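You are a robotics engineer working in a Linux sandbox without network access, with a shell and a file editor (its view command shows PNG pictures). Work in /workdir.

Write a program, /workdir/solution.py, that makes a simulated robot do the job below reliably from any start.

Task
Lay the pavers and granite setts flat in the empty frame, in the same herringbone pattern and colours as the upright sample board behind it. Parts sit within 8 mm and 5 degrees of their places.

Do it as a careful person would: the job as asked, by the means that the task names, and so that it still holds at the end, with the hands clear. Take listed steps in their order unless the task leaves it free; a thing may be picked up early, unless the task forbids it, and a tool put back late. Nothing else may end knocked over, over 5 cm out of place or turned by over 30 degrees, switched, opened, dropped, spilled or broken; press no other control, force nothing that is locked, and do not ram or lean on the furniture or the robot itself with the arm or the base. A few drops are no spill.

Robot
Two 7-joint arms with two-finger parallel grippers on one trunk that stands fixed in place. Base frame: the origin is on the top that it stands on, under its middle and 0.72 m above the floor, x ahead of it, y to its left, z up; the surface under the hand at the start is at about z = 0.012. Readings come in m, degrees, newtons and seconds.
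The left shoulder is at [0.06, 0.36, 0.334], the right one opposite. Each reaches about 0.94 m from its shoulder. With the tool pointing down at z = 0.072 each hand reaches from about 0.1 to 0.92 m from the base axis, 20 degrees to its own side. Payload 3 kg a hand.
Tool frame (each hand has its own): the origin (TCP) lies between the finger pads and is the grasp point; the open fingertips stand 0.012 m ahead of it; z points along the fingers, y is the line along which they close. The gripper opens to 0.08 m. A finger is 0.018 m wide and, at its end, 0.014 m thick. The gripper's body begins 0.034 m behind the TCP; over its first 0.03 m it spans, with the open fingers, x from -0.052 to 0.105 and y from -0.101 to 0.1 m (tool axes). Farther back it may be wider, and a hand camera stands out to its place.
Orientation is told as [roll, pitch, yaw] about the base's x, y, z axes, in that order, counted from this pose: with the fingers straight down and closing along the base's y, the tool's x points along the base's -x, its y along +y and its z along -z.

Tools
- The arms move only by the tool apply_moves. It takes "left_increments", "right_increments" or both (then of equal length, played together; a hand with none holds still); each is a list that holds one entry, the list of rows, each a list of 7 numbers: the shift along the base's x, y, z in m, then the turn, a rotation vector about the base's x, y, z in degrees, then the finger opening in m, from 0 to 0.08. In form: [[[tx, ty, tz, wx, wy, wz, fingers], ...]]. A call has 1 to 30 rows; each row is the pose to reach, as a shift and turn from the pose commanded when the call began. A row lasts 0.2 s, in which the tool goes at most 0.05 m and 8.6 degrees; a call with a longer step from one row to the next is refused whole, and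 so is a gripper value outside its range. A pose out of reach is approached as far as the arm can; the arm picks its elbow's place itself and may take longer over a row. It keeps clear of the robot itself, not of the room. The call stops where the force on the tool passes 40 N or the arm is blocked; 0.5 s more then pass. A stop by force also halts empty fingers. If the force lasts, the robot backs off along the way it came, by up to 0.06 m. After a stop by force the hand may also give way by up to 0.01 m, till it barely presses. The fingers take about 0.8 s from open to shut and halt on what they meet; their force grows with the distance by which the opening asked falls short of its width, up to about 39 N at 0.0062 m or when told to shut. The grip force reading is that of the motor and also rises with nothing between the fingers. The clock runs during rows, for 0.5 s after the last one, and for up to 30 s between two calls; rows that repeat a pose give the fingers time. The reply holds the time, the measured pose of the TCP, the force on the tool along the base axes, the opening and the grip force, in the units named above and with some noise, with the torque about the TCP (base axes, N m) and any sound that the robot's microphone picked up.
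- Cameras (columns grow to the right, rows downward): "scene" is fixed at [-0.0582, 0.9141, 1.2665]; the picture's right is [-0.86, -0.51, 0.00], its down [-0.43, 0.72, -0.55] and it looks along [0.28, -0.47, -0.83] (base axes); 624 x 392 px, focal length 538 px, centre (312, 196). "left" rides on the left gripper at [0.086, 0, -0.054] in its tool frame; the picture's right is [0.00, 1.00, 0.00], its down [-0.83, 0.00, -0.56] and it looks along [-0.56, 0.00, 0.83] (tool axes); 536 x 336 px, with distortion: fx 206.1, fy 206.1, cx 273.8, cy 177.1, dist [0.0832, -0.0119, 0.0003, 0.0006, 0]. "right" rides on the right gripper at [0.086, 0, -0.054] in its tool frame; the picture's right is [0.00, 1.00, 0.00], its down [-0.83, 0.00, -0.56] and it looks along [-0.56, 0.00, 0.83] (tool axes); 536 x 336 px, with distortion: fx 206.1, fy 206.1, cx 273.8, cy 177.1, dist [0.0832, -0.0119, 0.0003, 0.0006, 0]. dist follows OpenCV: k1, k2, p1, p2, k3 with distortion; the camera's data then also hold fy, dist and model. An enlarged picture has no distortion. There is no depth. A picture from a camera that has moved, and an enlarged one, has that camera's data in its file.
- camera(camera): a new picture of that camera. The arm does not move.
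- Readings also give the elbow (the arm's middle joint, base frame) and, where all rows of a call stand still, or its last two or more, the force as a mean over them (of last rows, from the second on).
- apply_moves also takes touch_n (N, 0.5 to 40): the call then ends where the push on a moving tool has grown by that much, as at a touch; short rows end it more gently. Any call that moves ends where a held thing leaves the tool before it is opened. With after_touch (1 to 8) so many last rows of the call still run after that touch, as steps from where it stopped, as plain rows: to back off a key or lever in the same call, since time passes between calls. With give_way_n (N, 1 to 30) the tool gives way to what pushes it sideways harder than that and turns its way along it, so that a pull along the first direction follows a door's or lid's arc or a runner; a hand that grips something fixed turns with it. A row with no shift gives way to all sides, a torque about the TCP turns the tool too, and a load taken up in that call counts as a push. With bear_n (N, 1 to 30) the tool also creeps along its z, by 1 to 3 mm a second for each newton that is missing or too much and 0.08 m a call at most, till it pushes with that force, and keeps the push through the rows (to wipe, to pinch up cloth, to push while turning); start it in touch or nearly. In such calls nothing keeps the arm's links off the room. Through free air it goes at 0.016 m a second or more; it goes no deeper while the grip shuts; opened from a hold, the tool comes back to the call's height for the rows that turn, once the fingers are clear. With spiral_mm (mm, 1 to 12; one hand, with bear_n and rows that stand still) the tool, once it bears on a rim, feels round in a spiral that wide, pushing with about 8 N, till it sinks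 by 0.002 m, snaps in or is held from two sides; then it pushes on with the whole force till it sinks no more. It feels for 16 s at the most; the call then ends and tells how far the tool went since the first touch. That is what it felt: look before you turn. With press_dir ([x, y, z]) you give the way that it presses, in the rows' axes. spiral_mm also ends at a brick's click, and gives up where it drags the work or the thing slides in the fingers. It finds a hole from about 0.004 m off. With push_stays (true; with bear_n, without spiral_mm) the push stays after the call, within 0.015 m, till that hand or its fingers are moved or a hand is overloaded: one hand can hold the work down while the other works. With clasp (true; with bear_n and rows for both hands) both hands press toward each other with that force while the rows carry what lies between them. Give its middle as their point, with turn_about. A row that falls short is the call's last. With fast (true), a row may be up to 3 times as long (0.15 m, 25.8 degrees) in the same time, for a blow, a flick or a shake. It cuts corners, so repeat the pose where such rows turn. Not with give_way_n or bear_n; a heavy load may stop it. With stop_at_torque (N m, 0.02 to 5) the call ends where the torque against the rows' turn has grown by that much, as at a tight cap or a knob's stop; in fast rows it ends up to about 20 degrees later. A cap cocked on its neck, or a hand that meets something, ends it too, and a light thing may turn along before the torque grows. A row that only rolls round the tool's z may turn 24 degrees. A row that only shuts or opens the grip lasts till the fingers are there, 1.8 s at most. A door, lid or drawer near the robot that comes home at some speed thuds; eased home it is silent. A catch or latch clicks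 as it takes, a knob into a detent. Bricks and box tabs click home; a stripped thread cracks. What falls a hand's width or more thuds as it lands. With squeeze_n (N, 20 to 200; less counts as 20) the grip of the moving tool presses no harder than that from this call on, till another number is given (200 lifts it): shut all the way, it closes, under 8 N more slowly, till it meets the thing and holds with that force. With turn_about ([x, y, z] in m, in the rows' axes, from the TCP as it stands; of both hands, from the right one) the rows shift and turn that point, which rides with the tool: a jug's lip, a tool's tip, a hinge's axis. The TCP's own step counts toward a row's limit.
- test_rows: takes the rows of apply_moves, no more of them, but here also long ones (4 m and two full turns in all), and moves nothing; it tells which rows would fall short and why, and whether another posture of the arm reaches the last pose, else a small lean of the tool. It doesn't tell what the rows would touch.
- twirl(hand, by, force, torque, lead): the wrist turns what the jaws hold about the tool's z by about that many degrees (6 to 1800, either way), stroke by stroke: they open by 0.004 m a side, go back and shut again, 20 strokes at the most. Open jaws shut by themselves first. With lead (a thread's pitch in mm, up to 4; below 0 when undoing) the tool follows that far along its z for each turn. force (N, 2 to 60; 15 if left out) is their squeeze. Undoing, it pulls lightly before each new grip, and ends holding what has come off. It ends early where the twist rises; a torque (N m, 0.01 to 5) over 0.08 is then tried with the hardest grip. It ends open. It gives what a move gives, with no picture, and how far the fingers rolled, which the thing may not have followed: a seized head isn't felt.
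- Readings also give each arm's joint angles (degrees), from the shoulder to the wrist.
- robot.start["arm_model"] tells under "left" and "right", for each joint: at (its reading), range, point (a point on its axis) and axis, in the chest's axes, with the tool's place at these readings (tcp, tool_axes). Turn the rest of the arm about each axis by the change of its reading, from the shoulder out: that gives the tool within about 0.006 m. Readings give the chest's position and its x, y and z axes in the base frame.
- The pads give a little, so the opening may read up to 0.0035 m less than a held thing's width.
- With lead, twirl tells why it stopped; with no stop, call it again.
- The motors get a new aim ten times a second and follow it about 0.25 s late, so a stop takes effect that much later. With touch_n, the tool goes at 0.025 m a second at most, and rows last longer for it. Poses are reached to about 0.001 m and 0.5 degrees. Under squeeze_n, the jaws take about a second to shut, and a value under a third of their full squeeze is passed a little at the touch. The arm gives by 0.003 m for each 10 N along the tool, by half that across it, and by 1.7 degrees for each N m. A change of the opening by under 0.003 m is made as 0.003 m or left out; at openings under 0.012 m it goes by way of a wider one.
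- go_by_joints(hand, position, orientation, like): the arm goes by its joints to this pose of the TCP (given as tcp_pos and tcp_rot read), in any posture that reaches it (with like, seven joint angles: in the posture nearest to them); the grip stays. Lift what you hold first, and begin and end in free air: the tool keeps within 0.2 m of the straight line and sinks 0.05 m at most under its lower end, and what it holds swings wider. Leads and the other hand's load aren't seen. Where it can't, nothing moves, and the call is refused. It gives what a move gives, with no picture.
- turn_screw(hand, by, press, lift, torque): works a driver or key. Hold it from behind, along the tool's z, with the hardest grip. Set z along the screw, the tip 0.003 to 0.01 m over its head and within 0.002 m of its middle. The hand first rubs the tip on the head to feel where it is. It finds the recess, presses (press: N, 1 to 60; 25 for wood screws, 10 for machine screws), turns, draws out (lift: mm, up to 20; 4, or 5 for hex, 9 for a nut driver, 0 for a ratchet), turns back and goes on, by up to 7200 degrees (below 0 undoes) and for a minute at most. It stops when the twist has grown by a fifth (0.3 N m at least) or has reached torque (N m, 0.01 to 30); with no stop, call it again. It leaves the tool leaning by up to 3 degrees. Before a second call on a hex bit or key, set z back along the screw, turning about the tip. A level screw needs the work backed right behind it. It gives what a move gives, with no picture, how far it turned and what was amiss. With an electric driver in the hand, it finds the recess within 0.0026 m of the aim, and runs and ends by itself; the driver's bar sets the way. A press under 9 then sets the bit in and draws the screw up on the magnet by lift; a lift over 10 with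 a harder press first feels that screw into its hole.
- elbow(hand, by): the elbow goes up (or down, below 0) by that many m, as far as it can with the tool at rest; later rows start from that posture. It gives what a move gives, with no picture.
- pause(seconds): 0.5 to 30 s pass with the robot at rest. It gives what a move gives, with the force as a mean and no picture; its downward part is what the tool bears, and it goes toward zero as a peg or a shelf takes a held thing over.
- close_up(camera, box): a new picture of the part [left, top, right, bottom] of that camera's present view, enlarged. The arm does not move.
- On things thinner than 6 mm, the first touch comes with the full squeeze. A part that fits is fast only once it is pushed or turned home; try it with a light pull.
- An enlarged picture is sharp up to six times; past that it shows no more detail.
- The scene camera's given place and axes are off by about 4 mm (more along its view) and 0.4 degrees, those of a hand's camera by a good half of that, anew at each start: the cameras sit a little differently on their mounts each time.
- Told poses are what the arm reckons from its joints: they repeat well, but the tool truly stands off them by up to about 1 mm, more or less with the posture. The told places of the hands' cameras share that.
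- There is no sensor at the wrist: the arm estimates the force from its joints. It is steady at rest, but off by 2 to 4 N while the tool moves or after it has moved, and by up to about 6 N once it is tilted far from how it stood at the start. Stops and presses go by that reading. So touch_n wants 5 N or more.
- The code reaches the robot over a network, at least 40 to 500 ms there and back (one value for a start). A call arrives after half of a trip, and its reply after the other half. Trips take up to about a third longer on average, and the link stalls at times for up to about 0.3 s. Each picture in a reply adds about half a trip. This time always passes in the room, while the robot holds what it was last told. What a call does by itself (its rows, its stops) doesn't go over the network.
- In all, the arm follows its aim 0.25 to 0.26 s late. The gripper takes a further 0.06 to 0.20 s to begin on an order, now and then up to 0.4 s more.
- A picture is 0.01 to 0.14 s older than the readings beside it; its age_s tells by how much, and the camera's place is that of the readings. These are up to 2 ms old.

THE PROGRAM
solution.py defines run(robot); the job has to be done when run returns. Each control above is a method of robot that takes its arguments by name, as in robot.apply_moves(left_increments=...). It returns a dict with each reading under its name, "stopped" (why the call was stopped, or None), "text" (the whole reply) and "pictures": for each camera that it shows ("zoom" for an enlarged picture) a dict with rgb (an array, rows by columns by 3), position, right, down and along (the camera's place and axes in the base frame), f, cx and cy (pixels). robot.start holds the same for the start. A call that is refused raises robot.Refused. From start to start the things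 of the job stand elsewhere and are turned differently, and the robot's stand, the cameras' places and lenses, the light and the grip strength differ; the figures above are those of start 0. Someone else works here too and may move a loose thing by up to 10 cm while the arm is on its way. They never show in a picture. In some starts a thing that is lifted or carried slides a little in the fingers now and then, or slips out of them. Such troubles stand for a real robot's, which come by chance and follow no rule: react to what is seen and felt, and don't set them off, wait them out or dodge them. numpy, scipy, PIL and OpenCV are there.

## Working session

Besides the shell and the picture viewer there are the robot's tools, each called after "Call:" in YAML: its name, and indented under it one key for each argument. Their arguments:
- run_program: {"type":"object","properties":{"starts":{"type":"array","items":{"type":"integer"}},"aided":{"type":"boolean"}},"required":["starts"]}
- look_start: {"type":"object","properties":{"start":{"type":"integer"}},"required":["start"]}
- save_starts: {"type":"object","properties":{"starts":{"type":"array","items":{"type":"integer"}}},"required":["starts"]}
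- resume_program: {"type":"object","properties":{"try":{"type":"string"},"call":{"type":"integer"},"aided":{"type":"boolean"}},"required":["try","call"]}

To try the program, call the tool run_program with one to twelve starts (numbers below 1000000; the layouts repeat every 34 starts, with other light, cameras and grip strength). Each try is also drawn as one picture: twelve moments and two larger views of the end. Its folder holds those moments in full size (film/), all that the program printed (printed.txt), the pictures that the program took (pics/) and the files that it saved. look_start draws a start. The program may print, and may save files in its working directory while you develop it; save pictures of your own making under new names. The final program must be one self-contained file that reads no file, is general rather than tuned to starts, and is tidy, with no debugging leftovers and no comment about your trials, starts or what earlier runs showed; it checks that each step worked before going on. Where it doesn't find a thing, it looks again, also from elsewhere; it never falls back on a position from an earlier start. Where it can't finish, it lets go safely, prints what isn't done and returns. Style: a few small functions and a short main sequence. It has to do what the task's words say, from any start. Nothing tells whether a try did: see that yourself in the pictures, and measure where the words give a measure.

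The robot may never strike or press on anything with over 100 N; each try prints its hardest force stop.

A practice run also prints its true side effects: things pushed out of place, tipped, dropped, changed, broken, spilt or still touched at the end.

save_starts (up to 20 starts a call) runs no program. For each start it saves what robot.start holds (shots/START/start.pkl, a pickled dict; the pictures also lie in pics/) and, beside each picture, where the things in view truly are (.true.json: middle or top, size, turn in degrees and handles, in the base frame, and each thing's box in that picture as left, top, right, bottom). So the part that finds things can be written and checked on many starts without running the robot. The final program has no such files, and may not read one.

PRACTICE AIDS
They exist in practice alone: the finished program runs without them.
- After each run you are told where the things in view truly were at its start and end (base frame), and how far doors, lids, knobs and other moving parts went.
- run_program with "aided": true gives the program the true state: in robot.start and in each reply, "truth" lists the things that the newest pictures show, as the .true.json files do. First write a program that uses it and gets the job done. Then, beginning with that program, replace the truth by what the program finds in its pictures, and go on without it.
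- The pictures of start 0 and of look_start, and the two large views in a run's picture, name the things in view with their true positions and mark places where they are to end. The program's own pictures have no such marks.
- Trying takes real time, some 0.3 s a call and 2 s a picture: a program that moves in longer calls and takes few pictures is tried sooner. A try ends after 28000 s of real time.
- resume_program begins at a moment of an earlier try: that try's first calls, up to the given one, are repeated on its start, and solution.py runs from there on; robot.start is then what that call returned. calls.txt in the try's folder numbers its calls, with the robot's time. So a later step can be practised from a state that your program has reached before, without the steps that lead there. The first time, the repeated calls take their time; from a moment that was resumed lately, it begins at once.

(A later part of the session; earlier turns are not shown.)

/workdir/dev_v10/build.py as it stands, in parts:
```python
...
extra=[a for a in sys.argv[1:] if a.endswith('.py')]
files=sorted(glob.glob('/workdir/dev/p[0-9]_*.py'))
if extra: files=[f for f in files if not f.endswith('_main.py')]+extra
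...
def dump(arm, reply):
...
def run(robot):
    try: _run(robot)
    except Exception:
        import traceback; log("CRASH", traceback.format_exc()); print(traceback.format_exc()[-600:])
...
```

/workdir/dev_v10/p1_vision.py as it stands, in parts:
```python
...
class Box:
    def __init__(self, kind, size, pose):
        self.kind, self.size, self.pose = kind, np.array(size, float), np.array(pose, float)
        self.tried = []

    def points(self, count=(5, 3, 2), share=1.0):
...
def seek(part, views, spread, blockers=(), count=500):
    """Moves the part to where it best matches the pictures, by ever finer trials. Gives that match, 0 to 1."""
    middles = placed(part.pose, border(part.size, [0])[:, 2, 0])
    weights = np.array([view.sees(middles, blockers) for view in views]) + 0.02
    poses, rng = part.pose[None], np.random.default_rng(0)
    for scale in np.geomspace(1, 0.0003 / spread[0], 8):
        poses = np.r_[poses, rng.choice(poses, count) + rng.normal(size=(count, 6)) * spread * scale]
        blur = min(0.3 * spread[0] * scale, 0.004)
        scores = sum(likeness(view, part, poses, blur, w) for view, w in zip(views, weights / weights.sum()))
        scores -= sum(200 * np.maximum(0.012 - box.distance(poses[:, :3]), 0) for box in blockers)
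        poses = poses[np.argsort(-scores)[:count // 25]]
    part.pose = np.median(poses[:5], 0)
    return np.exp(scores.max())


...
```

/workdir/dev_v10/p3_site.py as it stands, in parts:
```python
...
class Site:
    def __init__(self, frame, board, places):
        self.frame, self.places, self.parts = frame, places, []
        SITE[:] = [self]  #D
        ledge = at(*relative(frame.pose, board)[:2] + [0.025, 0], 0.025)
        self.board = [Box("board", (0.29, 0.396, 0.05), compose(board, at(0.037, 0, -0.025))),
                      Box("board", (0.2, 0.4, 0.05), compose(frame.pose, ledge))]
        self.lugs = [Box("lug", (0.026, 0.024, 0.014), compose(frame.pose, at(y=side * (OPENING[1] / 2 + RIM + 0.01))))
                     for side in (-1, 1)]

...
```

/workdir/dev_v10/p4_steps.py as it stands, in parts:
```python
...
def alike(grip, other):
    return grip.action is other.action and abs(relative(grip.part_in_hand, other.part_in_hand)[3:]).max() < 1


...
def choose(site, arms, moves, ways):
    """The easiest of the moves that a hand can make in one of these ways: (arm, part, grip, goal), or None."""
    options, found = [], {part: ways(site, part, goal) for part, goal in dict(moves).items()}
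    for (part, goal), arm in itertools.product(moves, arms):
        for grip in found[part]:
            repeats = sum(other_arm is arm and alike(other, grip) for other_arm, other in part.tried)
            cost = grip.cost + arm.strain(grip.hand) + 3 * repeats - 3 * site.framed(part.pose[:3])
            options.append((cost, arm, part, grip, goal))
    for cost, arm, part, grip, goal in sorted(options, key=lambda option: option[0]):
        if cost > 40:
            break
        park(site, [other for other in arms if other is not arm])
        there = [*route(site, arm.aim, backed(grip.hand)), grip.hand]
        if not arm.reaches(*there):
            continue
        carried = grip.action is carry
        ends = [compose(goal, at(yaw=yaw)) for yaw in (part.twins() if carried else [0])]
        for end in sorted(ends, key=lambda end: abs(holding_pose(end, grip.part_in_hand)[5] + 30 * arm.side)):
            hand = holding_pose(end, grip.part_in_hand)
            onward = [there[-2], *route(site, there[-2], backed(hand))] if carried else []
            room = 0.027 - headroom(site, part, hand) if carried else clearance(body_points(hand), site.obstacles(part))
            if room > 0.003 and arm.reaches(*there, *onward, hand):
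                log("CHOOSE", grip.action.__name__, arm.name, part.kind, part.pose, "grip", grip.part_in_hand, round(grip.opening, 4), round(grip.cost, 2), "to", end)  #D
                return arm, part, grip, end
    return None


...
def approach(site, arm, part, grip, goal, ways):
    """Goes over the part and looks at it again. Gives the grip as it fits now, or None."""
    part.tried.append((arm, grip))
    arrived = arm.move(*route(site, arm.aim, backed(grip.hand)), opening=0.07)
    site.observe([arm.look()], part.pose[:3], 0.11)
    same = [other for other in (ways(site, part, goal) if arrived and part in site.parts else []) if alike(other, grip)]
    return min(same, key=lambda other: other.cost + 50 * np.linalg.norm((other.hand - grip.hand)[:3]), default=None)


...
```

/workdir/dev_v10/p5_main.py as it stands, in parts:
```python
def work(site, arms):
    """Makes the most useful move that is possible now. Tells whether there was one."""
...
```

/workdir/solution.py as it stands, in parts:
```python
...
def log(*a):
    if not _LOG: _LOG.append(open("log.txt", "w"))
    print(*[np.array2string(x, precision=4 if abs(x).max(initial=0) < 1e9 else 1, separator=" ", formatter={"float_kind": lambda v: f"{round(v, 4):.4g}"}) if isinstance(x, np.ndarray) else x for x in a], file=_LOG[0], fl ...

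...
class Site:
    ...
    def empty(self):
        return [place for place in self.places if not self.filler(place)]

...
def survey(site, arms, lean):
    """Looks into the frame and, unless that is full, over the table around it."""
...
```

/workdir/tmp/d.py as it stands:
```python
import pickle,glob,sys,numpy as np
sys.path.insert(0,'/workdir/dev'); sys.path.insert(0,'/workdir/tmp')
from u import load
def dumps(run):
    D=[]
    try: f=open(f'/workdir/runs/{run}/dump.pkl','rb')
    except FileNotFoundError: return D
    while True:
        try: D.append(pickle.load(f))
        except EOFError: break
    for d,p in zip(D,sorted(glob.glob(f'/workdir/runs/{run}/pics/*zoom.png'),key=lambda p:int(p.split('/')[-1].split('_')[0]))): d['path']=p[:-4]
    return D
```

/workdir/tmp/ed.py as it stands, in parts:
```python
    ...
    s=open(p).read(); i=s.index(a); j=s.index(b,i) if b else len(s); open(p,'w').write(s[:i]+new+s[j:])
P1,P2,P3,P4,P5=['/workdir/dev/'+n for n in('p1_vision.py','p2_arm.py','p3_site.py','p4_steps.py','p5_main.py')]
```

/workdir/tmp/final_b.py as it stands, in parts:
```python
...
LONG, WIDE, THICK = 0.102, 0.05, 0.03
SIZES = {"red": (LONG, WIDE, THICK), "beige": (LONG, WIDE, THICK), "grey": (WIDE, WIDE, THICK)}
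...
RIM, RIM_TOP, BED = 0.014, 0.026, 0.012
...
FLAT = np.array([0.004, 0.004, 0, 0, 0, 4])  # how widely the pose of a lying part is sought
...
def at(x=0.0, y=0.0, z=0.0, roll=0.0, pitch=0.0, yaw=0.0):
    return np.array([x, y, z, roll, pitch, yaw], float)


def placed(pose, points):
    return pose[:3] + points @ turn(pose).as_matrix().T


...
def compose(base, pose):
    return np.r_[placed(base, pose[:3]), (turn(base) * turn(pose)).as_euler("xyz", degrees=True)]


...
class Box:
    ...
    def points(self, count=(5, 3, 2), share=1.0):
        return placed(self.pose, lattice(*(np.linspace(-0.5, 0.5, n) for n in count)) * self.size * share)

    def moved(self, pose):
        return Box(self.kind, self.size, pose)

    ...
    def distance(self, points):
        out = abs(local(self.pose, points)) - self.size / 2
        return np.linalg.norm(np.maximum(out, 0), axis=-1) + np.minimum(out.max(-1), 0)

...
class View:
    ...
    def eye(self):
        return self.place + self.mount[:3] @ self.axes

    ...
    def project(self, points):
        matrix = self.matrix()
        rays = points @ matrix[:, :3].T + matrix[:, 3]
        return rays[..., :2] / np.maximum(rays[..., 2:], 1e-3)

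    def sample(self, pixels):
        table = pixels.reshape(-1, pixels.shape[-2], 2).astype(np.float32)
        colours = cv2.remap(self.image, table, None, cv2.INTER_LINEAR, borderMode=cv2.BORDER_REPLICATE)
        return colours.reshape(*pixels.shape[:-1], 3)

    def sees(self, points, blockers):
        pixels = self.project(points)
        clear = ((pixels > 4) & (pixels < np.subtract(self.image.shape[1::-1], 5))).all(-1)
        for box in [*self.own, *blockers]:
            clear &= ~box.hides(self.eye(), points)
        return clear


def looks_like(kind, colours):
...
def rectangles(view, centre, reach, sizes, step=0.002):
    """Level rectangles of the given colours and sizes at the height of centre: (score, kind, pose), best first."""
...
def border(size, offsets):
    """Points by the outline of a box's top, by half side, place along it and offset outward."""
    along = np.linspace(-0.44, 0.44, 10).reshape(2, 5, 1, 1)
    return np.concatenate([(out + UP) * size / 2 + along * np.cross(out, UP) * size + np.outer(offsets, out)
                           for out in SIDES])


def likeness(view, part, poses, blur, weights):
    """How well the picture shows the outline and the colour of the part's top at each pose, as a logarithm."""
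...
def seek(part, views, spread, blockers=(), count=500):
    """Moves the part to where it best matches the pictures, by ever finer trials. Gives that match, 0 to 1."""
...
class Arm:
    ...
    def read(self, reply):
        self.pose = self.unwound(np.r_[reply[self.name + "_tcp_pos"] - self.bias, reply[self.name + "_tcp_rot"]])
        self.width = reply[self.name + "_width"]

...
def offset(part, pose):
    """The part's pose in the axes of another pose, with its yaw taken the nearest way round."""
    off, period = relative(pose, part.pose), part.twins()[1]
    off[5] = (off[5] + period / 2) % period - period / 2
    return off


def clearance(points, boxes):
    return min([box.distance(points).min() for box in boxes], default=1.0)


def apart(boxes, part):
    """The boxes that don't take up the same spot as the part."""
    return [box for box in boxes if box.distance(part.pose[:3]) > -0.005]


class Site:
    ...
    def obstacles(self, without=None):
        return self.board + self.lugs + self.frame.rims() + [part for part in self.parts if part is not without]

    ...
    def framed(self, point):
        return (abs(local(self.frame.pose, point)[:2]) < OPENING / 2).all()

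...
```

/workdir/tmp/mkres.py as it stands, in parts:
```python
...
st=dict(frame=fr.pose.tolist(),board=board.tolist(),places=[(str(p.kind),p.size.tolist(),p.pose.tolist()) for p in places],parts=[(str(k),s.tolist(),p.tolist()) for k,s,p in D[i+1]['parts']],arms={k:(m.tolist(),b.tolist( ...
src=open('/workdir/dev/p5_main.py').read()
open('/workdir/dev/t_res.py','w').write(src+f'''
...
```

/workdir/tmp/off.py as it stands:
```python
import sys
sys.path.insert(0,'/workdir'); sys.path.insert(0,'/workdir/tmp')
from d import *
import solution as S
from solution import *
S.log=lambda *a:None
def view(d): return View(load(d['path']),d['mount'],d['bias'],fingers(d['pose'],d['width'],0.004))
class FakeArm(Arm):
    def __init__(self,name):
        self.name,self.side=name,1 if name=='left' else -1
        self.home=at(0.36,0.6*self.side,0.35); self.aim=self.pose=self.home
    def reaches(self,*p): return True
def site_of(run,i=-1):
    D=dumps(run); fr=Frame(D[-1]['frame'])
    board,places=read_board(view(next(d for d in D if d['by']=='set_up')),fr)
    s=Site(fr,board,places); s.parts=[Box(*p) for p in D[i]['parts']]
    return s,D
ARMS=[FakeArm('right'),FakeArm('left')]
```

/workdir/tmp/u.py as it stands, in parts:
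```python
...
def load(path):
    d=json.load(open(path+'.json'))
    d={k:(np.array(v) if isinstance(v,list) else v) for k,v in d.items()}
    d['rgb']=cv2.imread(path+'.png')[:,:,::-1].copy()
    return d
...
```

View /workdir/tmp/m1.png

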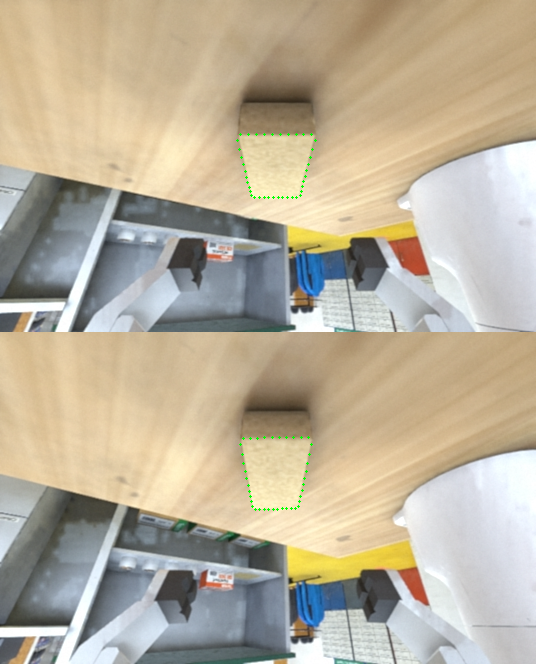

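```bash
cd /workdir && grep -n "def true_error" -A14 dev/*.py | head -30; python3 - <<'E'
import glob,re,collections,numpy as np
H=collections.defaultdict(list)
for f in sorted(glob.glob('runs/0[1-3]*/log.txt')):
    if int(f[5:8])<14: continue
    for l in open(f):
        m=re.match(r'\s+(kept|lost|new) (\w+) \[(.*?)\] ([\d.]+) ?(TRUE \[(.*?)\])?',l)
        if m:
            pose=np.array(m[3].split(),float); e=np.array(m[6].split(),float) if m[6] else None
            good=e is not None and np.linalg.norm(e[:3])<4 and abs(e[3])<5
            H[m[1],m[2],'table' if pose[2]<0.02 else 'other', 'good' if good else 'off' if e is not None else 'none'].append((float(m[4]),f[5:-8]))
for k in sorted(H):
    s=np.sort([a for a,_ in H[k]])
    print(k,len(s),np.percentile(s,[0,1,5,50,95,100]).round(2), s[-8:] if k[0]=='lost' else s[:6])
E
```

```text
dev/p3_site.py:147:def true_error(part):  #D
dev/p3_site.py-148-    best = [(np.r_[(part.pose[:3] - t["centre"]) * 1e3, offset(part, at(yaw=t["yaw"]))[5]], t["tilt"]) for t in TRUTH if "tilt" in t and np.linalg.norm(np.array(t["centre"]) - part.pose[:3]) < 0.03]  #D
dev/p3_site.py-149-    return f"TRUE {np.round(best[0][0], 1)} t{best[0][1]}" if best else ""  #D
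('kept', 'beige', 'other', 'good') 2872 [0.55 0.76 0.83 0.93 1.   1.04] [0.55 0.57 0.62 0.62 0.62 0.62]
('kept', 'beige', 'other', 'none') 8 [0.85 0.85 0.85 0.9  0.97 0.98] [0.85 0.86 0.86 0.89 0.91 0.92]
('kept', 'beige', 'other', 'off') 32 [0.54 0.56 0.63 0.84 0.93 0.96] [0.54 0.61 0.64 0.65 0.71 0.71]
('kept', 'beige', 'table', 'good') 755 [0.53 0.6  0.67 0.77 0.86 0.93] [0.53 0.54 0.55 0.56 0.59 0.59]
('kept', 'beige', 'table', 'none') 6 [0.71 0.71 0.71 0.77 0.82 0.82] [0.71 0.72 0.75 0.79 0.81 0.82]
('kept', 'beige', 'table', 'off') 6 [0.53 0.53 0.55 0.66 0.73 0.75] [0.53 0.62 0.65 0.66 0.68 0.75]
('kept', 'grey', 'other', 'good') 2152 [0.66 0.74 0.8  0.9  0.98 1.03] [0.66 0.67 0.69 0.7  0.7  0.7 ]
('kept', 'grey', 'other', 'none') 421 [0.67 0.72 0.77 0.87 0.95 0.99] [0.67 0.69 0.71 0.71 0.72 0.74]
('kept', 'grey', 'other', 'off') 37 [0.59 0.62 0.69 0.82 0.93 0.97] [0.59 0.67 0.7  0.71 0.72 0.75]
('kept', 'grey', 'table', 'good') 1080 [0.63 0.7  0.73 0.8  0.87 0.93] [0.63 0.65 0.67 0.68 0.68 0.68]
('kept', 'grey', 'table', 'none') 154 [0.62 0.66 0.72 0.79 0.86 0.89] [0.62 0.65 0.67 0.68 0.69 0.69]
('kept', 'grey', 'table', 'off') 5 [0.72 0.72 0.72 0.77 0.78 0.78] [0.72 0.74 0.77 0.77 0.78]
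('kept', 'red', 'other', 'good') 2655 [0.56 0.66 0.81 0.91 0.98 1.04] [0.56 0.59 0.6  0.61 0.61 0.61]
('kept', 'red', 'other', 'none') 12 [0.73 0.73 0.75 0.88 0.96 0.98] [0.73 0.76 0.82 0.86 0.87 0.88]
('kept', 'red', 'other', 'off') 45 [0.52 0.52 0.52 0.87 0.98 0.98] [0.52 0.52 0.52 0.53 0.61 0.67]
('kept', 'red', 'table', 'good') 1164 [0.68 0.76 0.79 0.86 0.91 0.96] [0.68 0.69 0.7  0.73 0.73 0.73]
('kept', 'red', 'table', 'none') 8 [0.84 0.84 0.85 0.88 0.91 0.91] [0.84 0.87 0.87 0.88 0.88 0.88]
('kept', 'red', 'table', 'off') 65 [0.52 0.52 0.54 0.63 0.85 0.87] [0.52 0.52 0.52 0.54 0.56 0.57]
('lost', 'beige', 'other', 'good') 6 [0.34 0.34 0.35 0.46 0.67 0.72] [0.34 0.39 0.41 0.51 0.51 0.72]
('lost', 'beige', 'other', 'none') 10 [0.17 0.17 0.17 0.3  0.42 0.42] [0.24 0.29 0.29 0.3  0.3  0.3  0.42 0.42]
('lost', 'beige', 'other', 'off') 8 [0.28 0.28 0.28 0.5  0.67 0.68] [0.28 0.29 0.3  0.46 0.53 0.61 0.64 0.68]
('lost', 'beige', 'table', 'good') 6 [0.5  0.5  0.5  0.51 0.52 0.52] [0.5  0.51 0.51 0.51 0.52 0.52]
('lost', 'beige', 'table', 'none') 15 [0.11 0.12 0.16 0.29 0.39 0.4 ] [0.29 0.29 0.3  0.33 0.37 0.37 0.38 0.4 ]
('lost', 'beige', 'table', 'off') 7 [0.33 0.33 0.33 0.39 0.5  0.5 ] [0.33 0.34 0.36 0.39 0.47 0.49 0.5 ]
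('lost', 'grey', 'other', 'none') 2 [0.13 0.13 0.13 0.14 0.14 0.14] [0.13 0.14]
('lost', 'grey', 'other', 'off') 35 [0.18 0.24 0.38 0.41 0.46 0.49] [0.44 0.45 0.45 0.45 0.45 0.46 0.46 0.49]
('lost', 'grey', 'table', 'good') 2 [0.52 0.52 0.53 0.66 0.8  0.81] [0.52 0.81]
('lost', 'grey', 'table', 'none') 3 [0.13 0.13 0.13 0.15 0.2  0.2 ] [0.13 0.15 0.2 ]
('lost', 'red', 'other', 'good') 5 [0.37 0.37 0.38 0.48 0.52 0.52] [0.37 0.4  0.48 0.52 0.52]
('lost', 'red', 'other', 'none') 5 [0.26 0.26 0.26 0.61 0.7  0.71] [0.26 0.27 0.61 0.68 0.71]
('lost', 'red', 'other', 'off') 8 [0.21 0.21 0.22 0.42 0.55 0.56] [0.21 0.25 0.27 0.34 0.49 0.49 0.52 0.56]
('lost', 'red', 'table', 'none') 8 [0.11 0.11 0.12 0.18 0.23 0.24] [0.11 0.14 0.15 0.16 0.19 0.2  0.21 0.24]
('lost', 'red', 'table', 'off') 45 [0.27 0.29 0.33 0.35 0.67 0.7 ] [0.53 0.63 0.65 0.65 0.66 0.67 0.69 0.7 ]
('new', 'beige', 'other', 'good') 14 [0.54 0.56 0.66 0.83 0.88 0.89] [0.54 0.72 0.78 0.81 0.82 0.82]
('new', 'beige', 'other', 'none') 5 [0.53 0.53 0.53 0.58 0.62 0.62] [0.53 0.55 0.58 0.62 0.62]
('new', 'beige', 'table', 'good') 314 [0.53 0.54 0.57 0.65 0.75 0.8 ] [0.53 0.53 0.54 0.54 0.55 0.55]
('new', 'beige', 'table', 'none') 5 [0.53 0.53 0.53 0.56 0.58 0.58] [0.53 0.55 0.56 0.57 0.58]
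('new', 'beige', 'table', 'off') 2 [0.53 0.53 0.54 0.58 0.63 0.64] [0.53 0.64]
('new', 'grey', 'other', 'good') 6 [0.67 0.67 0.68 0.74 0.82 0.83] [0.67 0.69 0.72 0.75 0.78 0.83]
('new', 'grey', 'other', 'none') 5 [0.65 0.65 0.65 0.68 0.71 0.72] [0.65 0.67 0.68 0.69 0.72]
('new', 'grey', 'other', 'off') 33 [0.52 0.52 0.52 0.53 0.55 0.62] [0.52 0.52 0.52 0.52 0.53 0.53]
('new', 'grey', 'table', 'good') 301 [0.53 0.57 0.61 0.67 0.73 0.79] [0.53 0.56 0.56 0.57 0.59 0.59]
('new', 'grey', 'table', 'none') 58 [0.6  0.6  0.61 0.67 0.72 0.75] [0.6  0.6  0.6  0.61 0.61 0.61]
('new', 'grey', 'table', 'off') 2 [0.54 0.54 0.55 0.61 0.67 0.68] [0.54 0.68]
('new', 'red', 'other', 'good') 8 [0.56 0.56 0.57 0.8  0.84 0.84] [0.56 0.58 0.61 0.79 0.81 0.83]
('new', 'red', 'other', 'off') 1 [0.53 0.53 0.53 0.53 0.53 0.53] [0.53]
('new', 'red', 'table', 'good') 359 [0.59 0.65 0.66 0.72 0.78 0.83] [0.59 0.64 0.65 0.65 0.65 0.65]
('new', 'red', 'table', 'none') 2 [0.77 0.77 0.77 0.78 0.8  0.8 ] [0.77 0.8 ]
('new', 'red', 'table', 'off') 48 [0.53 0.53 0.54 0.58 0.77 0.78] [0.53 0.53 0.54 0.55 0.55 0.55]
```

```bash
cd /workdir && python3 - <<'E'
import glob,re,collections,numpy as np
rows=[]
for f in sorted(glob.glob('runs/0[1-3]*/log.txt')):
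    if int(f[5:8])<14: continue
    L=open(f).read().split('CHOOSE')[0].splitlines()
    S=[l for l in L if l.startswith('SURVEY')]
    if len(S)<8: continue
    seen=[]
    for l in L:
        m=re.match(r'\s+(kept|lost|new) beige \[(.*?)\] ([\d.]+)( TRUE)?',l)
        if m:
            p=np.array(m[2].split(),float); s=float(m[3])-0.1*(m[1]!='new')
            for q in seen:
                if np.linalg.norm(q[0][:2]-p[:2])<0.02: q[1].append(round(s,2)); break
            else: seen.append((p,[round(s,2)],bool(m[4])))
    c=dict(eval(S[7][7:]))
    if sum(c.values())!=17 or c['beige']!=5: print(f,c)
    for p,s,t in seen: rows.append((max(s),s,p[:2].round(2),t,f[5:-8]))
rows.sort(key=lambda r:r[0])
print(len(rows)); 
for r in rows[:16]: print(r)
E
grep -h "new beige.* 0.015 " runs/0[1-3]*/log.txt | grep -v TRUE | tail -8; grep -H "lost beige.* 0.015 .*TRUE" runs/0[2-3]*/log.txt runs/01[4-9]*/log.txt | cut -c1-150
```

```text
265
(0.53, [0.53, 0.52], array([ 0.57, -0.31]), True, '014_start4')
(0.53, [0.53, 0.27], array([0.42, 0.41]), False, '017_start0')
(0.53, [0.53], array([ 0.56, -0.52]), True, '033_start6')
(0.54, [0.54], array([ 0.56, -0.52]), True, '017_start6')
(0.54, [0.54], array([ 0.56, -0.52]), True, '019_start6')
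(0.55, [0.55], array([ 0.59, -0.32]), True, '021_start34')
(0.55, [0.55], array([ 0.51, -0.38]), True, '030_start61')
(0.56, [0.56, 0.55], array([ 0.55, -0.21]), True, '014_start4')
(0.56, [0.56], array([0.39, 0.56]), True, '025_start85')
(0.56, [0.56, 0.54], array([0.64, 0.38]), True, '025_start85')
(0.56, [0.56], array([ 0.55, -0.53]), True, '030_start55')
(0.57, [0.57], array([0.64, 0.41]), True, '019_start8')
(0.57, [0.56, 0.57], array([ 0.59, -0.41]), True, '021_start35')
(0.57, [0.57, 0.57], array([ 0.56, -0.43]), True, '030_start55')
(0.57, [0.57, 0.27], array([0.42, 0.41]), False, '033_start0')
(0.58, [0.57, 0.58], array([ 0.58, -0.37]), True, '017_start6')
  new beige [0.7495 -0.2184 0.015 0 0 95.42] 0.56 
  new beige [0.4212 0.4089 0.015 0 0 91.55] 0.53 
  new beige [0.2732 0.3977 0.015 0 0 0.4703] 0.58 
  new beige [0.2855 0.1794 0.015 0 0 89.97] 0.55 
  new beige [0.422 0.4089 0.015 0 0 91.49] 0.57 
runs/025_start36/log.txt:  lost beige [0.5864 0.424 0.015 0 0 0.9288] 0.34 TRUE [-17.6  15.    0.   10.9] t0
runs/029_start26/log.txt:  lost beige [0.6041 0.35 0.015 0 0 0.0359] 0.39 TRUE [-1.9 21.   0.  -5. ] t0
runs/029_start60/log.txt:  lost beige [0.5956 0.3307 0.015 0 0 4.213] 0.36 TRUE [-14.4  -0.3   0.   -5.8] t0
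runs/031_start128/log.txt:  lost beige [0.28 0.5304 0.015 0 0 -0.2068] 0.47 TRUE [-25.    0.4   0.    0.8] t0
runs/031_start128/log.txt:  lost beige [0.2781 0.5437 0.015 0 0 -1.186] 0.5 TRUE [-17.9   0.7   0.   -0.2] t0
runs/031_start128/log.txt:  lost beige [0.292 0.5051 0.015 0 0 -1.849] 0.5 TRUE [ 0.   0.1  0.  -0.8] t0
runs/033_start3/log.txt:  lost beige [0.4957 0.2767 0.015 0 0 -3.138] 0.49 TRUE [  0.7   3.7 -11.   -3.1] t35
runs/036_start215/log.txt:  lost beige [0.286 0.4534 0.015 0 0 127.4] 0.51 TRUE [-0.   0.4  0.   0.4] t0
runs/036_start215/log.txt:  lost beige [0.2863 0.4521 0.015 0 0 127.4] 0.51 TRUE [ 0.3 -0.9  0.   0.4] t0
runs/036_start215/log.txt:  lost beige [0.2861 0.4526 0.015 0 0 127.8] 0.52 TRUE [ 0.1 -0.4  0.   0.8] t0
runs/036_start215/log.txt:  lost beige [0.2862 0.4529 0.015 0 0 127.2] 0.51 TRUE [ 0.2 -0.1  0.   0.2] t0
runs/014_start14/log.txt:  lost beige [0.6427 0.3408 0.015 0 0 -14.78] 0.52 TRUE [0.7 0.8 0.  0.2] t0
runs/017_start2/log.txt:  lost beige [0.5836 0.4257 0.015 0 0 -3.229] 0.33 TRUE [-19.4  15.7   0.    6.8] t0
```

```bash
cd /workdir/tmp && nproc && cat > bz.py <<'E'
from off import *
import glob,pickle,multiprocessing as mp, cv2
cv2.setNumThreads(1)
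def tb(t):
    k={'beige paver':'beige','red paver':'red','granite sett':'grey'}.get(t.get('name'))
    return Box(k,SIZES[k],at(*t['centre'],yaw=t['yaw'])) if k and t.get('tilt',0)<2 else None
def one(run):
    try: s,D=site_of(run)
    except Exception as e: return []
    out=[]
    for i,d in enumerate(D):
        if d['by'] not in('survey','approach','check') or d['frame'] is None or 'path' not in d: continue
        T=[b for b in map(tb,d['truth']) if b]
        if not any(b.kind=='beige' and b.pose[2]<0.02 for b in T): continue
        v=view(d); s.parts=T
        c=v.eye()-v.axes[2]*v.eye()[2]/v.axes[2,2] if d['by']=='survey' else d['pose'][:3]
        reach=0.24 if d['by']=='survey' else 0.16
        def sight(p): return v.sees(p.points()[1::2],apart(s.obstacles(),p)).mean()>0.75 and abs(p.pose[:2]-c[:2]).max()<reach
        R=rectangles(v,np.r_[c[:2],THICK],reach,{'beige':SIZES['beige']})
        for b in T:
            if b.kind=='beige' and b.pose[2]<0.02 and sight(b):
                rs=[sc for sc,_,p in R if np.linalg.norm(p[:2]-b.pose[:2])<0.008]
                out.append((run,i,'pos',b.pose,max(rs,default=0)))
        for sc,_,p in R:
            b=Box('beige',SIZES['beige'],p-at(z=THICK/2))
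            if not s.framed(p[:3]) and sight(b) and clearance(b.points(share=0.7),s.obstacles())>0: out.append((run,i,'neg',b.pose,sc))
    return out
if __name__=='__main__':
    runs=[r.split('/')[-2] for r in sorted(glob.glob('../runs/0[1-3]*/dump.pkl')) if int(r.split('/')[-2][:3]) in (14,21,24,25,29,30,31,32,36)]
    print(len(runs))
    with mp.Pool(4) as P: res=sum(P.map(one,runs,1),[])
    pickle.dump(res,open('bz.pkl','wb')); print(Counter(r[2] for r in res))
    print(np.percentile([r[4] for r in res if r[2]=='pos'],[0,1,2,5,10,50]))
E
python3 - <<'E'
import pickle
f=open('/workdir/runs/036_start215/dump.pkl','rb')
for i in range(30): d=pickle.load(f)
print(d['truth'][0])
E
time timeout 570 python3 bz.py
```

```text
2
{'name': 'granite sett', 'centre': [0.235, 0.092, 0.015], 'size': [0.05, 0.05, 0.03], 'yaw': -101.0, 'tilt': 0, 'foot_top_z': [0.0, 0.03]}
42
Counter({'neg': 3023, 'pos': 832})
[0.     0.4237 0.5155 0.5843 0.6197 0.7023]
real	1m53.596s
user	3m33.683s
sys	0m2.929s
```

```bash
cd /workdir/tmp && cat > bz2.py <<'E'
from off import *
import pickle,multiprocessing as mp, cv2, itertools
cv2.setNumThreads(1)
res=pickle.load(open('bz.pkl','rb'))
def one(run):
    s,D=site_of(run); s.parts=[]; out=[]; V={}
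    rs=[r for r in res if r[0]==run and (r[2]=='pos' or r[4]>0.42)]
    for r in rs:
        d=D[r[1]]
        if r[1] not in V: V={r[1]:view(d)}
        v=V[r[1]]
        for tag,pose in [(r[2],r[3])]+([('slid',compose(r[3],at(0.025*(-1)**r[1])))] if r[2]=='pos' and d['by']=='approach' else []):
            p=Box('beige',SIZES['beige'],pose); sc=seek(p,[v],FLAT,s.obstacles())
            # profile across every half side at the found pose
            offs=np.arange(-0.012,0.0121,0.0005)
            pts=border(p.size,offs)
            px=v.project(placed(p.pose,pts.reshape(-1,3))[None])
            col=v.sample(px).reshape(*pts.shape)
            vis=v.sees(placed(p.pose, border(p.size, [0])[:, 2, 0]),s.obstacles())
            out.append(dict(run=run,i=r[1],by=d['by'],tag=tag,score=sc,rect=r[4],pose=p.pose,start=pose,col=col.astype('f2'),px=px.reshape(8,5,-1,2)[:,2].astype('f4'),vis=vis,eye=v.eye()))
    return out
if __name__=='__main__':
    with mp.Pool(2) as P: o=sum(P.map(one,sorted({r[0] for r in res}),1),[])
    pickle.dump(o,open('bz2.pkl','wb'))
    for tag in('pos','neg','slid'):
        for by in('survey','approach','check'):
            a=[x['score'] for x in o if x['tag']==tag and x['by']==by]
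            if a: print(tag,by,len(a),np.percentile(a,[0,1,5,10,50,90,95,99,100]).round(2))
E
time timeout 570 python3 bz2.py
```

```text
pos survey 353 [0.53 0.55 0.57 0.6  0.66 0.73 0.75 0.79 0.83]
pos approach 345 [0.41 0.43 0.55 0.59 0.67 0.74 0.77 0.8  0.82]
pos check 134 [0.44 0.45 0.55 0.59 0.69 0.76 0.78 0.8  0.81]
neg survey 196 [0.24 0.26 0.28 0.28 0.33 0.39 0.42 0.44 0.46]
neg approach 160 [0.26 0.27 0.3  0.31 0.37 0.45 0.46 0.54 0.6 ]
neg check 139 [0.25 0.26 0.28 0.3  0.35 0.44 0.47 0.51 0.52]
slid approach 345 [0.2  0.21 0.26 0.29 0.36 0.45 0.61 0.72 0.8 ]
real	0m45.970s
user	1m27.964s
sys	0m1.150s
```

```bash
cd /workdir/tmp && cat > bz3.py <<'E'
from off import *
import pickle
o=pickle.load(open('bz2.pkl','rb'))
offs=np.arange(-0.012,0.0121,0.0005)
def idx(v): return np.clip(np.round((v+0.012)/0.0005).astype(int),0,len(offs)-1)
def sc(x,pxw=0,wres=0,sat=0.15,floor=0.005):
    col=x['col'].astype(float).mean(1)  # 8, offs, 3
    # px per mm across each half side
    px=x['px']; d=(px[:,26]-px[:,22])/2
    along=np.array([px[k|1,24]-px[k&~1,24] for k in range(8)]); along/=np.linalg.norm(along,axis=1,keepdims=True)
    res=abs(d[:,0]*along[:,1]-d[:,1]*along[:,0])
    b=np.minimum(pxw/res/1000,0.004)
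    r=np.arange(8)
    ins,out,core=col[r,idx(-0.0015-b)],col[r,idx(0.0005+b)],col[:,idx(np.array(-0.009))]
    step=np.sqrt((out-ins)**2@[1,1,2])
    w=(x['vis']+0.02)*res**wres
    return np.exp(np.log((step+floor)/(step+sat)*(0.15+0.85*looks_like('beige',core)))@w/w.sum())
for x in sorted([x for x in o if x['tag']=='pos'],key=lambda x:x['score'])[:22]:
    top=x['pose'][:3]+[0,0,.015]; e=x['eye']-top
    print(x['run'],x['i'],x['by'],round(x['score'],2),'slant',round(np.degrees(np.arccos(e[2]/np.linalg.norm(e)))),[round(sc(x,*a),2) for a in((0,0),(0.5,0),(1,0),(0,1),(.5,1))])
for a in((0,0),(0.5,0),(1,0),(0,1),(0,.5),(.5,1),(0,0,.17,.02)):
    P=np.array([sc(x,*a) for x in o if x['tag']=='pos']);N=np.array([sc(x,*a) for x in o if x['tag']=='neg']);Sl=np.array([sc(x,*a) for x in o if x['tag']=='slid' and np.linalg.norm((x['pose']-x['start'])[:2])<0.015])
    print(a,'pos',np.percentile(P,[0,1,2,5,50]).round(2),'neg',np.percentile(N,[50,90,95,99,100]).round(2),'slid',np.percentile(Sl,[50,90,99,100]).round(2))
for tag in('pos','slid','neg'):
    m=np.array([[np.linalg.norm((x['pose']-x['start'])[:2])*1e3,abs(x['pose'][5]-x['start'][5])] for x in o if x['tag']==tag and 0.33<x['score']<0.6])
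    print(tag,len(m),np.percentile(m[:,0],[5,25,50,75,95]).round(1),np.percentile(m[:,1],[5,25,50,75,95]).round(1),(m[:,0]<2.5).mean())
E
python3 bz3.py
```

```text
036_start215 76 approach 0.41 slant 61 [np.float64(0.4), np.float64(0.49), np.float64(0.52), np.float64(0.47), np.float64(0.53)]
036_start215 96 approach 0.41 slant 61 [np.float64(0.4), np.float64(0.48), np.float64(0.52), np.float64(0.47), np.float64(0.53)]
036_start215 66 approach 0.41 slant 61 [np.float64(0.4), np.float64(0.49), np.float64(0.53), np.float64(0.47), np.float64(0.54)]
036_start215 86 approach 0.42 slant 61 [np.float64(0.4), np.float64(0.49), np.float64(0.52), np.float64(0.47), np.float64(0.54)]
036_start215 77 check 0.44 slant 55 [np.float64(0.43), np.float64(0.51), np.float64(0.55), np.float64(0.49), np.float64(0.56)]
036_start215 67 check 0.45 slant 55 [np.float64(0.43), np.float64(0.51), np.float64(0.56), np.float64(0.48), np.float64(0.55)]
036_start215 97 check 0.46 slant 55 [np.float64(0.44), np.float64(0.51), np.float64(0.56), np.float64(0.5), np.float64(0.56)]
014_start14 69 approach 0.46 slant 49 [np.float64(0.45), np.float64(0.49), np.float64(0.51), np.float64(0.53), np.float64(0.56)]
036_start215 87 check 0.46 slant 55 [np.float64(0.44), np.float64(0.52), np.float64(0.56), np.float64(0.5), np.float64(0.56)]
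021_start42 68 approach 0.48 slant 61 [np.float64(0.46), np.float64(0.59), np.float64(0.65), np.float64(0.49), np.float64(0.6)]
021_start42 61 approach 0.49 slant 61 [np.float64(0.47), np.float64(0.59), np.float64(0.65), np.float64(0.49), np.float64(0.61)]
014_start14 71 approach 0.49 slant 52 [np.float64(0.48), np.float64(0.54), np.float64(0.57), np.float64(0.55), np.float64(0.6)]
014_start18 67 approach 0.5 slant 52 [np.float64(0.49), np.float64(0.55), np.float64(0.57), np.float64(0.52), np.float64(0.58)]
029_start26 75 approach 0.5 slant 51 [np.float64(0.49), np.float64(0.56), np.float64(0.58), np.float64(0.55), np.float64(0.61)]
021_start42 63 check 0.5 slant 58 [np.float64(0.48), np.float64(0.61), np.float64(0.66), np.float64(0.5), np.float64(0.63)]
025_start44 48 approach 0.5 slant 61 [np.float64(0.49), np.float64(0.59), np.float64(0.63), np.float64(0.51), np.float64(0.62)]
025_start46 50 approach 0.5 slant 58 [np.float64(0.49), np.float64(0.58), np.float64(0.65), np.float64(0.55), np.float64(0.64)]
025_start46 50 approach 0.51 slant 58 [np.float64(0.5), np.float64(0.59), np.float64(0.64), np.float64(0.54), np.float64(0.62)]
029_start26 71 check 0.52 slant 48 [np.float64(0.5), np.float64(0.56), np.float64(0.58), np.float64(0.5), np.float64(0.55)]
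030_start55 24 approach 0.53 slant 31 [np.float64(0.52), np.float64(0.57), np.float64(0.58), np.float64(0.56), np.float64(0.61)]
025_start83 45 approach 0.53 slant 32 [np.float64(0.52), np.float64(0.55), np.float64(0.54), np.float64(0.56), np.float64(0.58)]
014_start4 14 survey 0.53 slant 37 [np.float64(0.52), np.float64(0.64), np.float64(0.68), np.float64(0.52), np.float64(0.64)]
(0, 0) pos [0.4  0.45 0.49 0.54 0.66] neg [0.33 0.4  0.42 0.48 0.58] slid [0.33 0.4  0.44 0.47]
(0.5, 0) pos [0.48 0.52 0.57 0.61 0.71] neg [0.39 0.47 0.5  0.55 0.68] slid [0.37 0.43 0.48 0.51]
(1, 0) pos [0.51 0.55 0.58 0.61 0.72] neg [0.41 0.5  0.54 0.58 0.76] slid [0.38 0.45 0.49 0.54]
(0, 1) pos [0.47 0.5  0.53 0.55 0.67] neg [0.33 0.41 0.43 0.5  0.58] slid [0.34 0.4  0.44 0.46]
(0, 0.5) pos [0.44 0.48 0.52 0.55 0.66] neg [0.33 0.4  0.43 0.49 0.58] slid [0.34 0.4  0.44 0.46]
(0.5, 1) pos [0.53 0.56 0.59 0.63 0.72] neg [0.38 0.48 0.52 0.55 0.69] slid [0.37 0.44 0.47 0.48]
(0, 0, 0.17, 0.02) pos [0.44 0.49 0.52 0.56 0.66] neg [0.38 0.44 0.46 0.52 0.6 ] slid [0.39 0.44 0.48 0.52]
pos 106 [0.4 0.5 0.9 1.4 2.2] [0.  0.1 0.3 0.5 0.9] 0.9716981132075472
slid 218 [ 1.1  5.4 10.1 13.7 18.2] [0.1 0.4 0.8 1.6 3.2] 0.11467889908256881
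neg 323 [ 0.5  1.6  2.7  5.2 11.2] [0.1 0.6 1.7 3.6 9.3] 0.4458204334365325
```

```bash
cd /workdir/tmp && cat > bz4.py <<'E'
from off import *
from bz import tb
import glob,pickle,multiprocessing as mp, cv2
cv2.setNumThreads(1)
def seek2(part, views, spread, blockers=(), count=500):
    middles, beside = np.moveaxis(placed(part.pose, border(part.size, [0, 0.001])[:, 2]), 1, 0)
    weights = np.array([(view.sees(middles, blockers) + 0.02)
                        * np.linalg.norm(view.project(beside) - view.project(middles), axis=1) for view in views])
    poses, rng = part.pose[None], np.random.default_rng(0)
    for scale in np.geomspace(1, 0.0003 / spread[0], 8):
        poses = np.r_[poses, rng.choice(poses, count) + rng.normal(size=(count, 6)) * spread * scale]
        blur = min(0.3 * spread[0] * scale, 0.004)
        scores = sum(likeness(view, part, poses, blur, w) for view, w in zip(views, weights / weights.sum()))
        scores -= sum(200 * np.maximum(0.012 - box.distance(poses[:, :3]), 0) for box in blockers)
        poses = poses[np.argsort(-scores)[:count // 25]]
    part.pose = np.median(poses[:5], 0)
    return np.exp(scores.max())
def one(run):
    try: s,D=site_of(run)
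    except Exception as e: return []
    out=[]; rng=np.random.default_rng(1)
    for i,d in enumerate(D):
        if d['by'] not in('survey','approach','check') or d['frame'] is None or 'path' not in d: continue
        if rng.random()>0.5 and not(abs(d['pose'][3:5]).max()>12 and d['by']!='survey'): continue
        T=[b for b in map(tb,d['truth']) if b]
        v=view(d); s.parts=T
        c=v.eye()-v.axes[2]*v.eye()[2]/v.axes[2,2] if d['by']=='survey' else d['pose'][:3]
        reach=0.24 if d['by']=='survey' else 0.12
        def sight(p): return v.sees(p.points()[1::2],apart(s.obstacles(),p)).mean()>0.75 and abs(p.pose[:2]-c[:2]).max()<reach
        C=[('pos',b) for b in T if sight(b) and b.pose[2]<0.029]
        for level in(0,BED):
            for sc,k,p in rectangles(v,np.r_[c[:2],level+THICK],reach,SIZES):
                b=Box(k,SIZES[k],p-at(z=THICK/2))
                if k!='grey' and sc>0.42 and s.framed(p[:3])==(level==BED) and sight(b) and clearance(b.points(share=0.7),s.obstacles())>0: C.append(('neg',b))
        s.parts=[]
        for tag,b in C:
            r=[]; st=b.pose+rng.normal(size=6)*FLAT/4
            for f in(seek,seek2):
                p=b.moved(st); sc=f(p,[v],FLAT,s.obstacles()); e=offset(p,b.pose); r+=[sc,np.linalg.norm(e[:2])*1e3,abs(e[5])]
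            out.append((tag,b.kind,'bed' if s.framed(b.pose[:3]) else 'table','survey' if d['by']=='survey' else 'close',r,run,i))
    return out
if __name__=='__main__':
    runs=[r.split('/')[-2] for r in sorted(glob.glob('../runs/0[1-3]*/dump.pkl')) if int(r.split('/')[-2][:3]) in (21,25,29,30,36)]
    with mp.Pool(2) as P: res=sum(P.map(one,runs,1),[])
    pickle.dump(res,open('bz4.pkl','wb'))
    for k in sorted({r[:4] for r in res}):
        a=np.array([r[4] for r in res if r[:4]==k]); q=[0,2,50] if k[0]=='pos' else [50,98,100]
        print(*k,len(a),'score',np.percentile(a[:,0],q).round(2),np.percentile(a[:,3],q).round(2),*(['mm',np.percentile(a[:,1],[50,98,100]).round(1),np.percentile(a[:,4],[50,98,100]).round(1),'deg',np.percentile(a[:,2],[98,100]).round(1),np.percentile(a[:,5],[98,100]).round(1)] if k[0]=='pos' else []))
E
time timeout 575 python3 bz4.py
```

```text
neg beige bed close 91 score [0.34 0.47 0.49] [0.34 0.46 0.47]
neg beige bed survey 4 score [0.29 0.32 0.32] [0.29 0.32 0.32]
neg beige table close 95 score [0.36 0.47 0.5 ] [0.37 0.49 0.52]
neg beige table survey 60 score [0.33 0.43 0.44] [0.32 0.43 0.45]
neg red table close 2 score [0.38 0.39 0.4 ] [0.43 0.44 0.44]
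pos beige bed close 383 score [0.52 0.69 0.84] [0.54 0.71 0.84] mm [0.8 2.5 3.6] [0.8 2.5 5.1] deg [1.  1.6] [0.9 2.9]
pos beige bed survey 110 score [0.73 0.74 0.83] [0.73 0.75 0.83] mm [0.8 1.7 1.9] [0.8 1.7 1.9] deg [1. 1.] [1.  1.2]
pos beige table close 154 score [0.41 0.42 0.68] [0.48 0.49 0.69] mm [0.9 2.1 2.3] [0.9 2.1 2.4] deg [0.9 1. ] [0.8 1. ]
pos beige table survey 127 score [0.55 0.56 0.67] [0.55 0.56 0.67] mm [1.  2.4 2.8] [1.  2.4 2.8] deg [0.8 2. ] [0.8 1.6]
pos grey bed close 272 score [0.6  0.72 0.82] [0.66 0.73 0.82] mm [0.9 2.3 5.5] [0.8 2.4 5.5] deg [1.2 2.3] [1.1 2.1]
pos grey bed survey 91 score [0.64 0.69 0.81] [0.64 0.69 0.81] mm [1.  2.1 2.5] [1.  2.1 2.5] deg [1.1 1.2] [1.1 1.1]
pos grey table close 196 score [0.55 0.62 0.72] [0.55 0.62 0.73] mm [0.8 2.1 2.4] [0.8 2.1 2.4] deg [1.1 1.5] [1.1 1.7]
pos grey table survey 146 score [0.58 0.61 0.68] [0.58 0.61 0.68] mm [1.  2.3 2.4] [1.  2.3 2.4] deg [1.2 1.3] [1.2 1.4]
pos red bed close 384 score [0.69 0.75 0.83] [0.7  0.76 0.83] mm [1.  3.6 4.8] [1.1 3.7 5.1] deg [1.1 1.6] [1.1 1.5]
pos red bed survey 123 score [0.7  0.71 0.79] [0.7  0.72 0.79] mm [1.  2.2 2.3] [1.  2.2 2.4] deg [1.2 1.5] [1.1 1.6]
pos red table close 179 score [0.65 0.7  0.77] [0.65 0.7  0.77] mm [0.9 2.  3.7] [0.9 2.2 3.7] deg [0.9 1. ] [1.  1.2]
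pos red table survey 201 score [0.59 0.65 0.73] [0.59 0.65 0.73] mm [1.1 2.8 6.6] [1.1 2.9 6.5] deg [1.2 1.8] [1.1 1.8]
real	3m52.939s
user	7m12.670s
sys	0m2.332s
```

```bash
cd /workdir && python3 - <<'E'
def sub(f,a,b):
    f='/workdir/dev/'+f; s=open(f).read(); assert s.count(a)==1,(f,a,s.count(a)); open(f,'w').write(s.replace(a,b))
sub('p1_vision.py','''    """Moves the part to where it best matches the pictures, by ever finer trials. Gives that match, 0 to 1."""
    middles = placed(part.pose, border(part.size, [0])[:, 2, 0])
    weights = np.array([view.sees(middles, blockers) for view in views]) + 0.02
''','''    """Moves the part to where it best matches the pictures, by ever finer trials. Gives that match, 0 to 1."""
    edge, beside = placed(part.pose, border(part.size, [0, 0.001])[:, 2]).swapaxes(0, 1)
    sharpness = [np.linalg.norm(view.project(beside) - view.project(edge), axis=1) for view in views]
    weights = np.add([view.sees(edge, blockers) for view in views], 0.02) * sharpness
''')
sub('p1_vision.py','''        self.tried = []
''','')
sub('p3_site.py','self.frame, self.places, self.parts = frame, places, []','self.frame, self.places, self.parts, self.tried = frame, places, [], []')
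sub('p4_steps.py','''        for grip in found[part]:
            repeats = sum(other_arm is arm and alike(other, grip) for other_arm, other in part.tried)
''','''        tried = [grip for other, spot, grip in site.tried if other is arm and part.distance(spot) < 0]
        for grip in found[part]:
            repeats = sum(alike(other, grip) for other in tried)
''')
sub('p4_steps.py','part.tried.append((arm, grip))','site.tried.append((arm, part.pose[:3], grip))')
E
sed -n 23,52p dev/p5_main.py
```

```text
def pave(site, arms):
    """Works and inspects in turn till every place is filled, or nothing helps any more."""
    survey(site, arms, 0)
    for lean in (0, 30, -20, 60):
        left = [len(site.empty())]
        while left[-1] and len(left) - np.argmin(left) < 10 and work(site, arms):
            left.append(len(site.empty()))
        survey(site, arms, lean)
        if not site.empty():
            return


def run(robot):
    arms = [Arm(robot, "right"), Arm(robot, "left")]
    site = set_up(arms)
    if not site:
        print("Nothing is laid: the frame or the sample board could not be made out.")
        return
    try:
        pave(site, arms)
    except robot.Refused as reason:
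        print("Stopped:", reason)
        for arm in arms:
            arm.set_down()
            arm.lift()
    park(site, arms)
    empty = [place.kind for place in site.empty()]
    print("Not laid: " + ", ".join(empty) if empty else "All parts are laid.")
    robot.camera(camera="scene")  #D
```

```bash
cd /workdir && python3 - <<'E'
f='/workdir/dev/p5_main.py'; s=open(f).read()
a=s.index('def pave('); b=s.index('def run(')
s=s[:a]+'''def worthwhile(counts, patience):
    """Whether places are still empty, and their number has fallen within the last turns."""
    return counts[-1] > 0 and len(counts) - np.argmin(counts) < patience


def pave(site, arms):
    """Works and inspects in turn till every place is filled, or nothing helps any more."""
    survey(site, arms, 0)
    rounds, leans = [len(site.empty())], itertools.cycle((0, 30, -20, 60))
    while worthwhile(rounds, 5):
        turns = [len(site.empty())]
        while worthwhile(turns, 10) and work(site, arms):
            turns.append(len(site.empty()))
        survey(site, arms, next(leans))
        rounds.append(len(site.empty()))


'''+s[b:]
open(f,'w').write(s)
E
python3 dev/build.py && python3 -m py_compile solution.py
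```

```text
1013 lines
```

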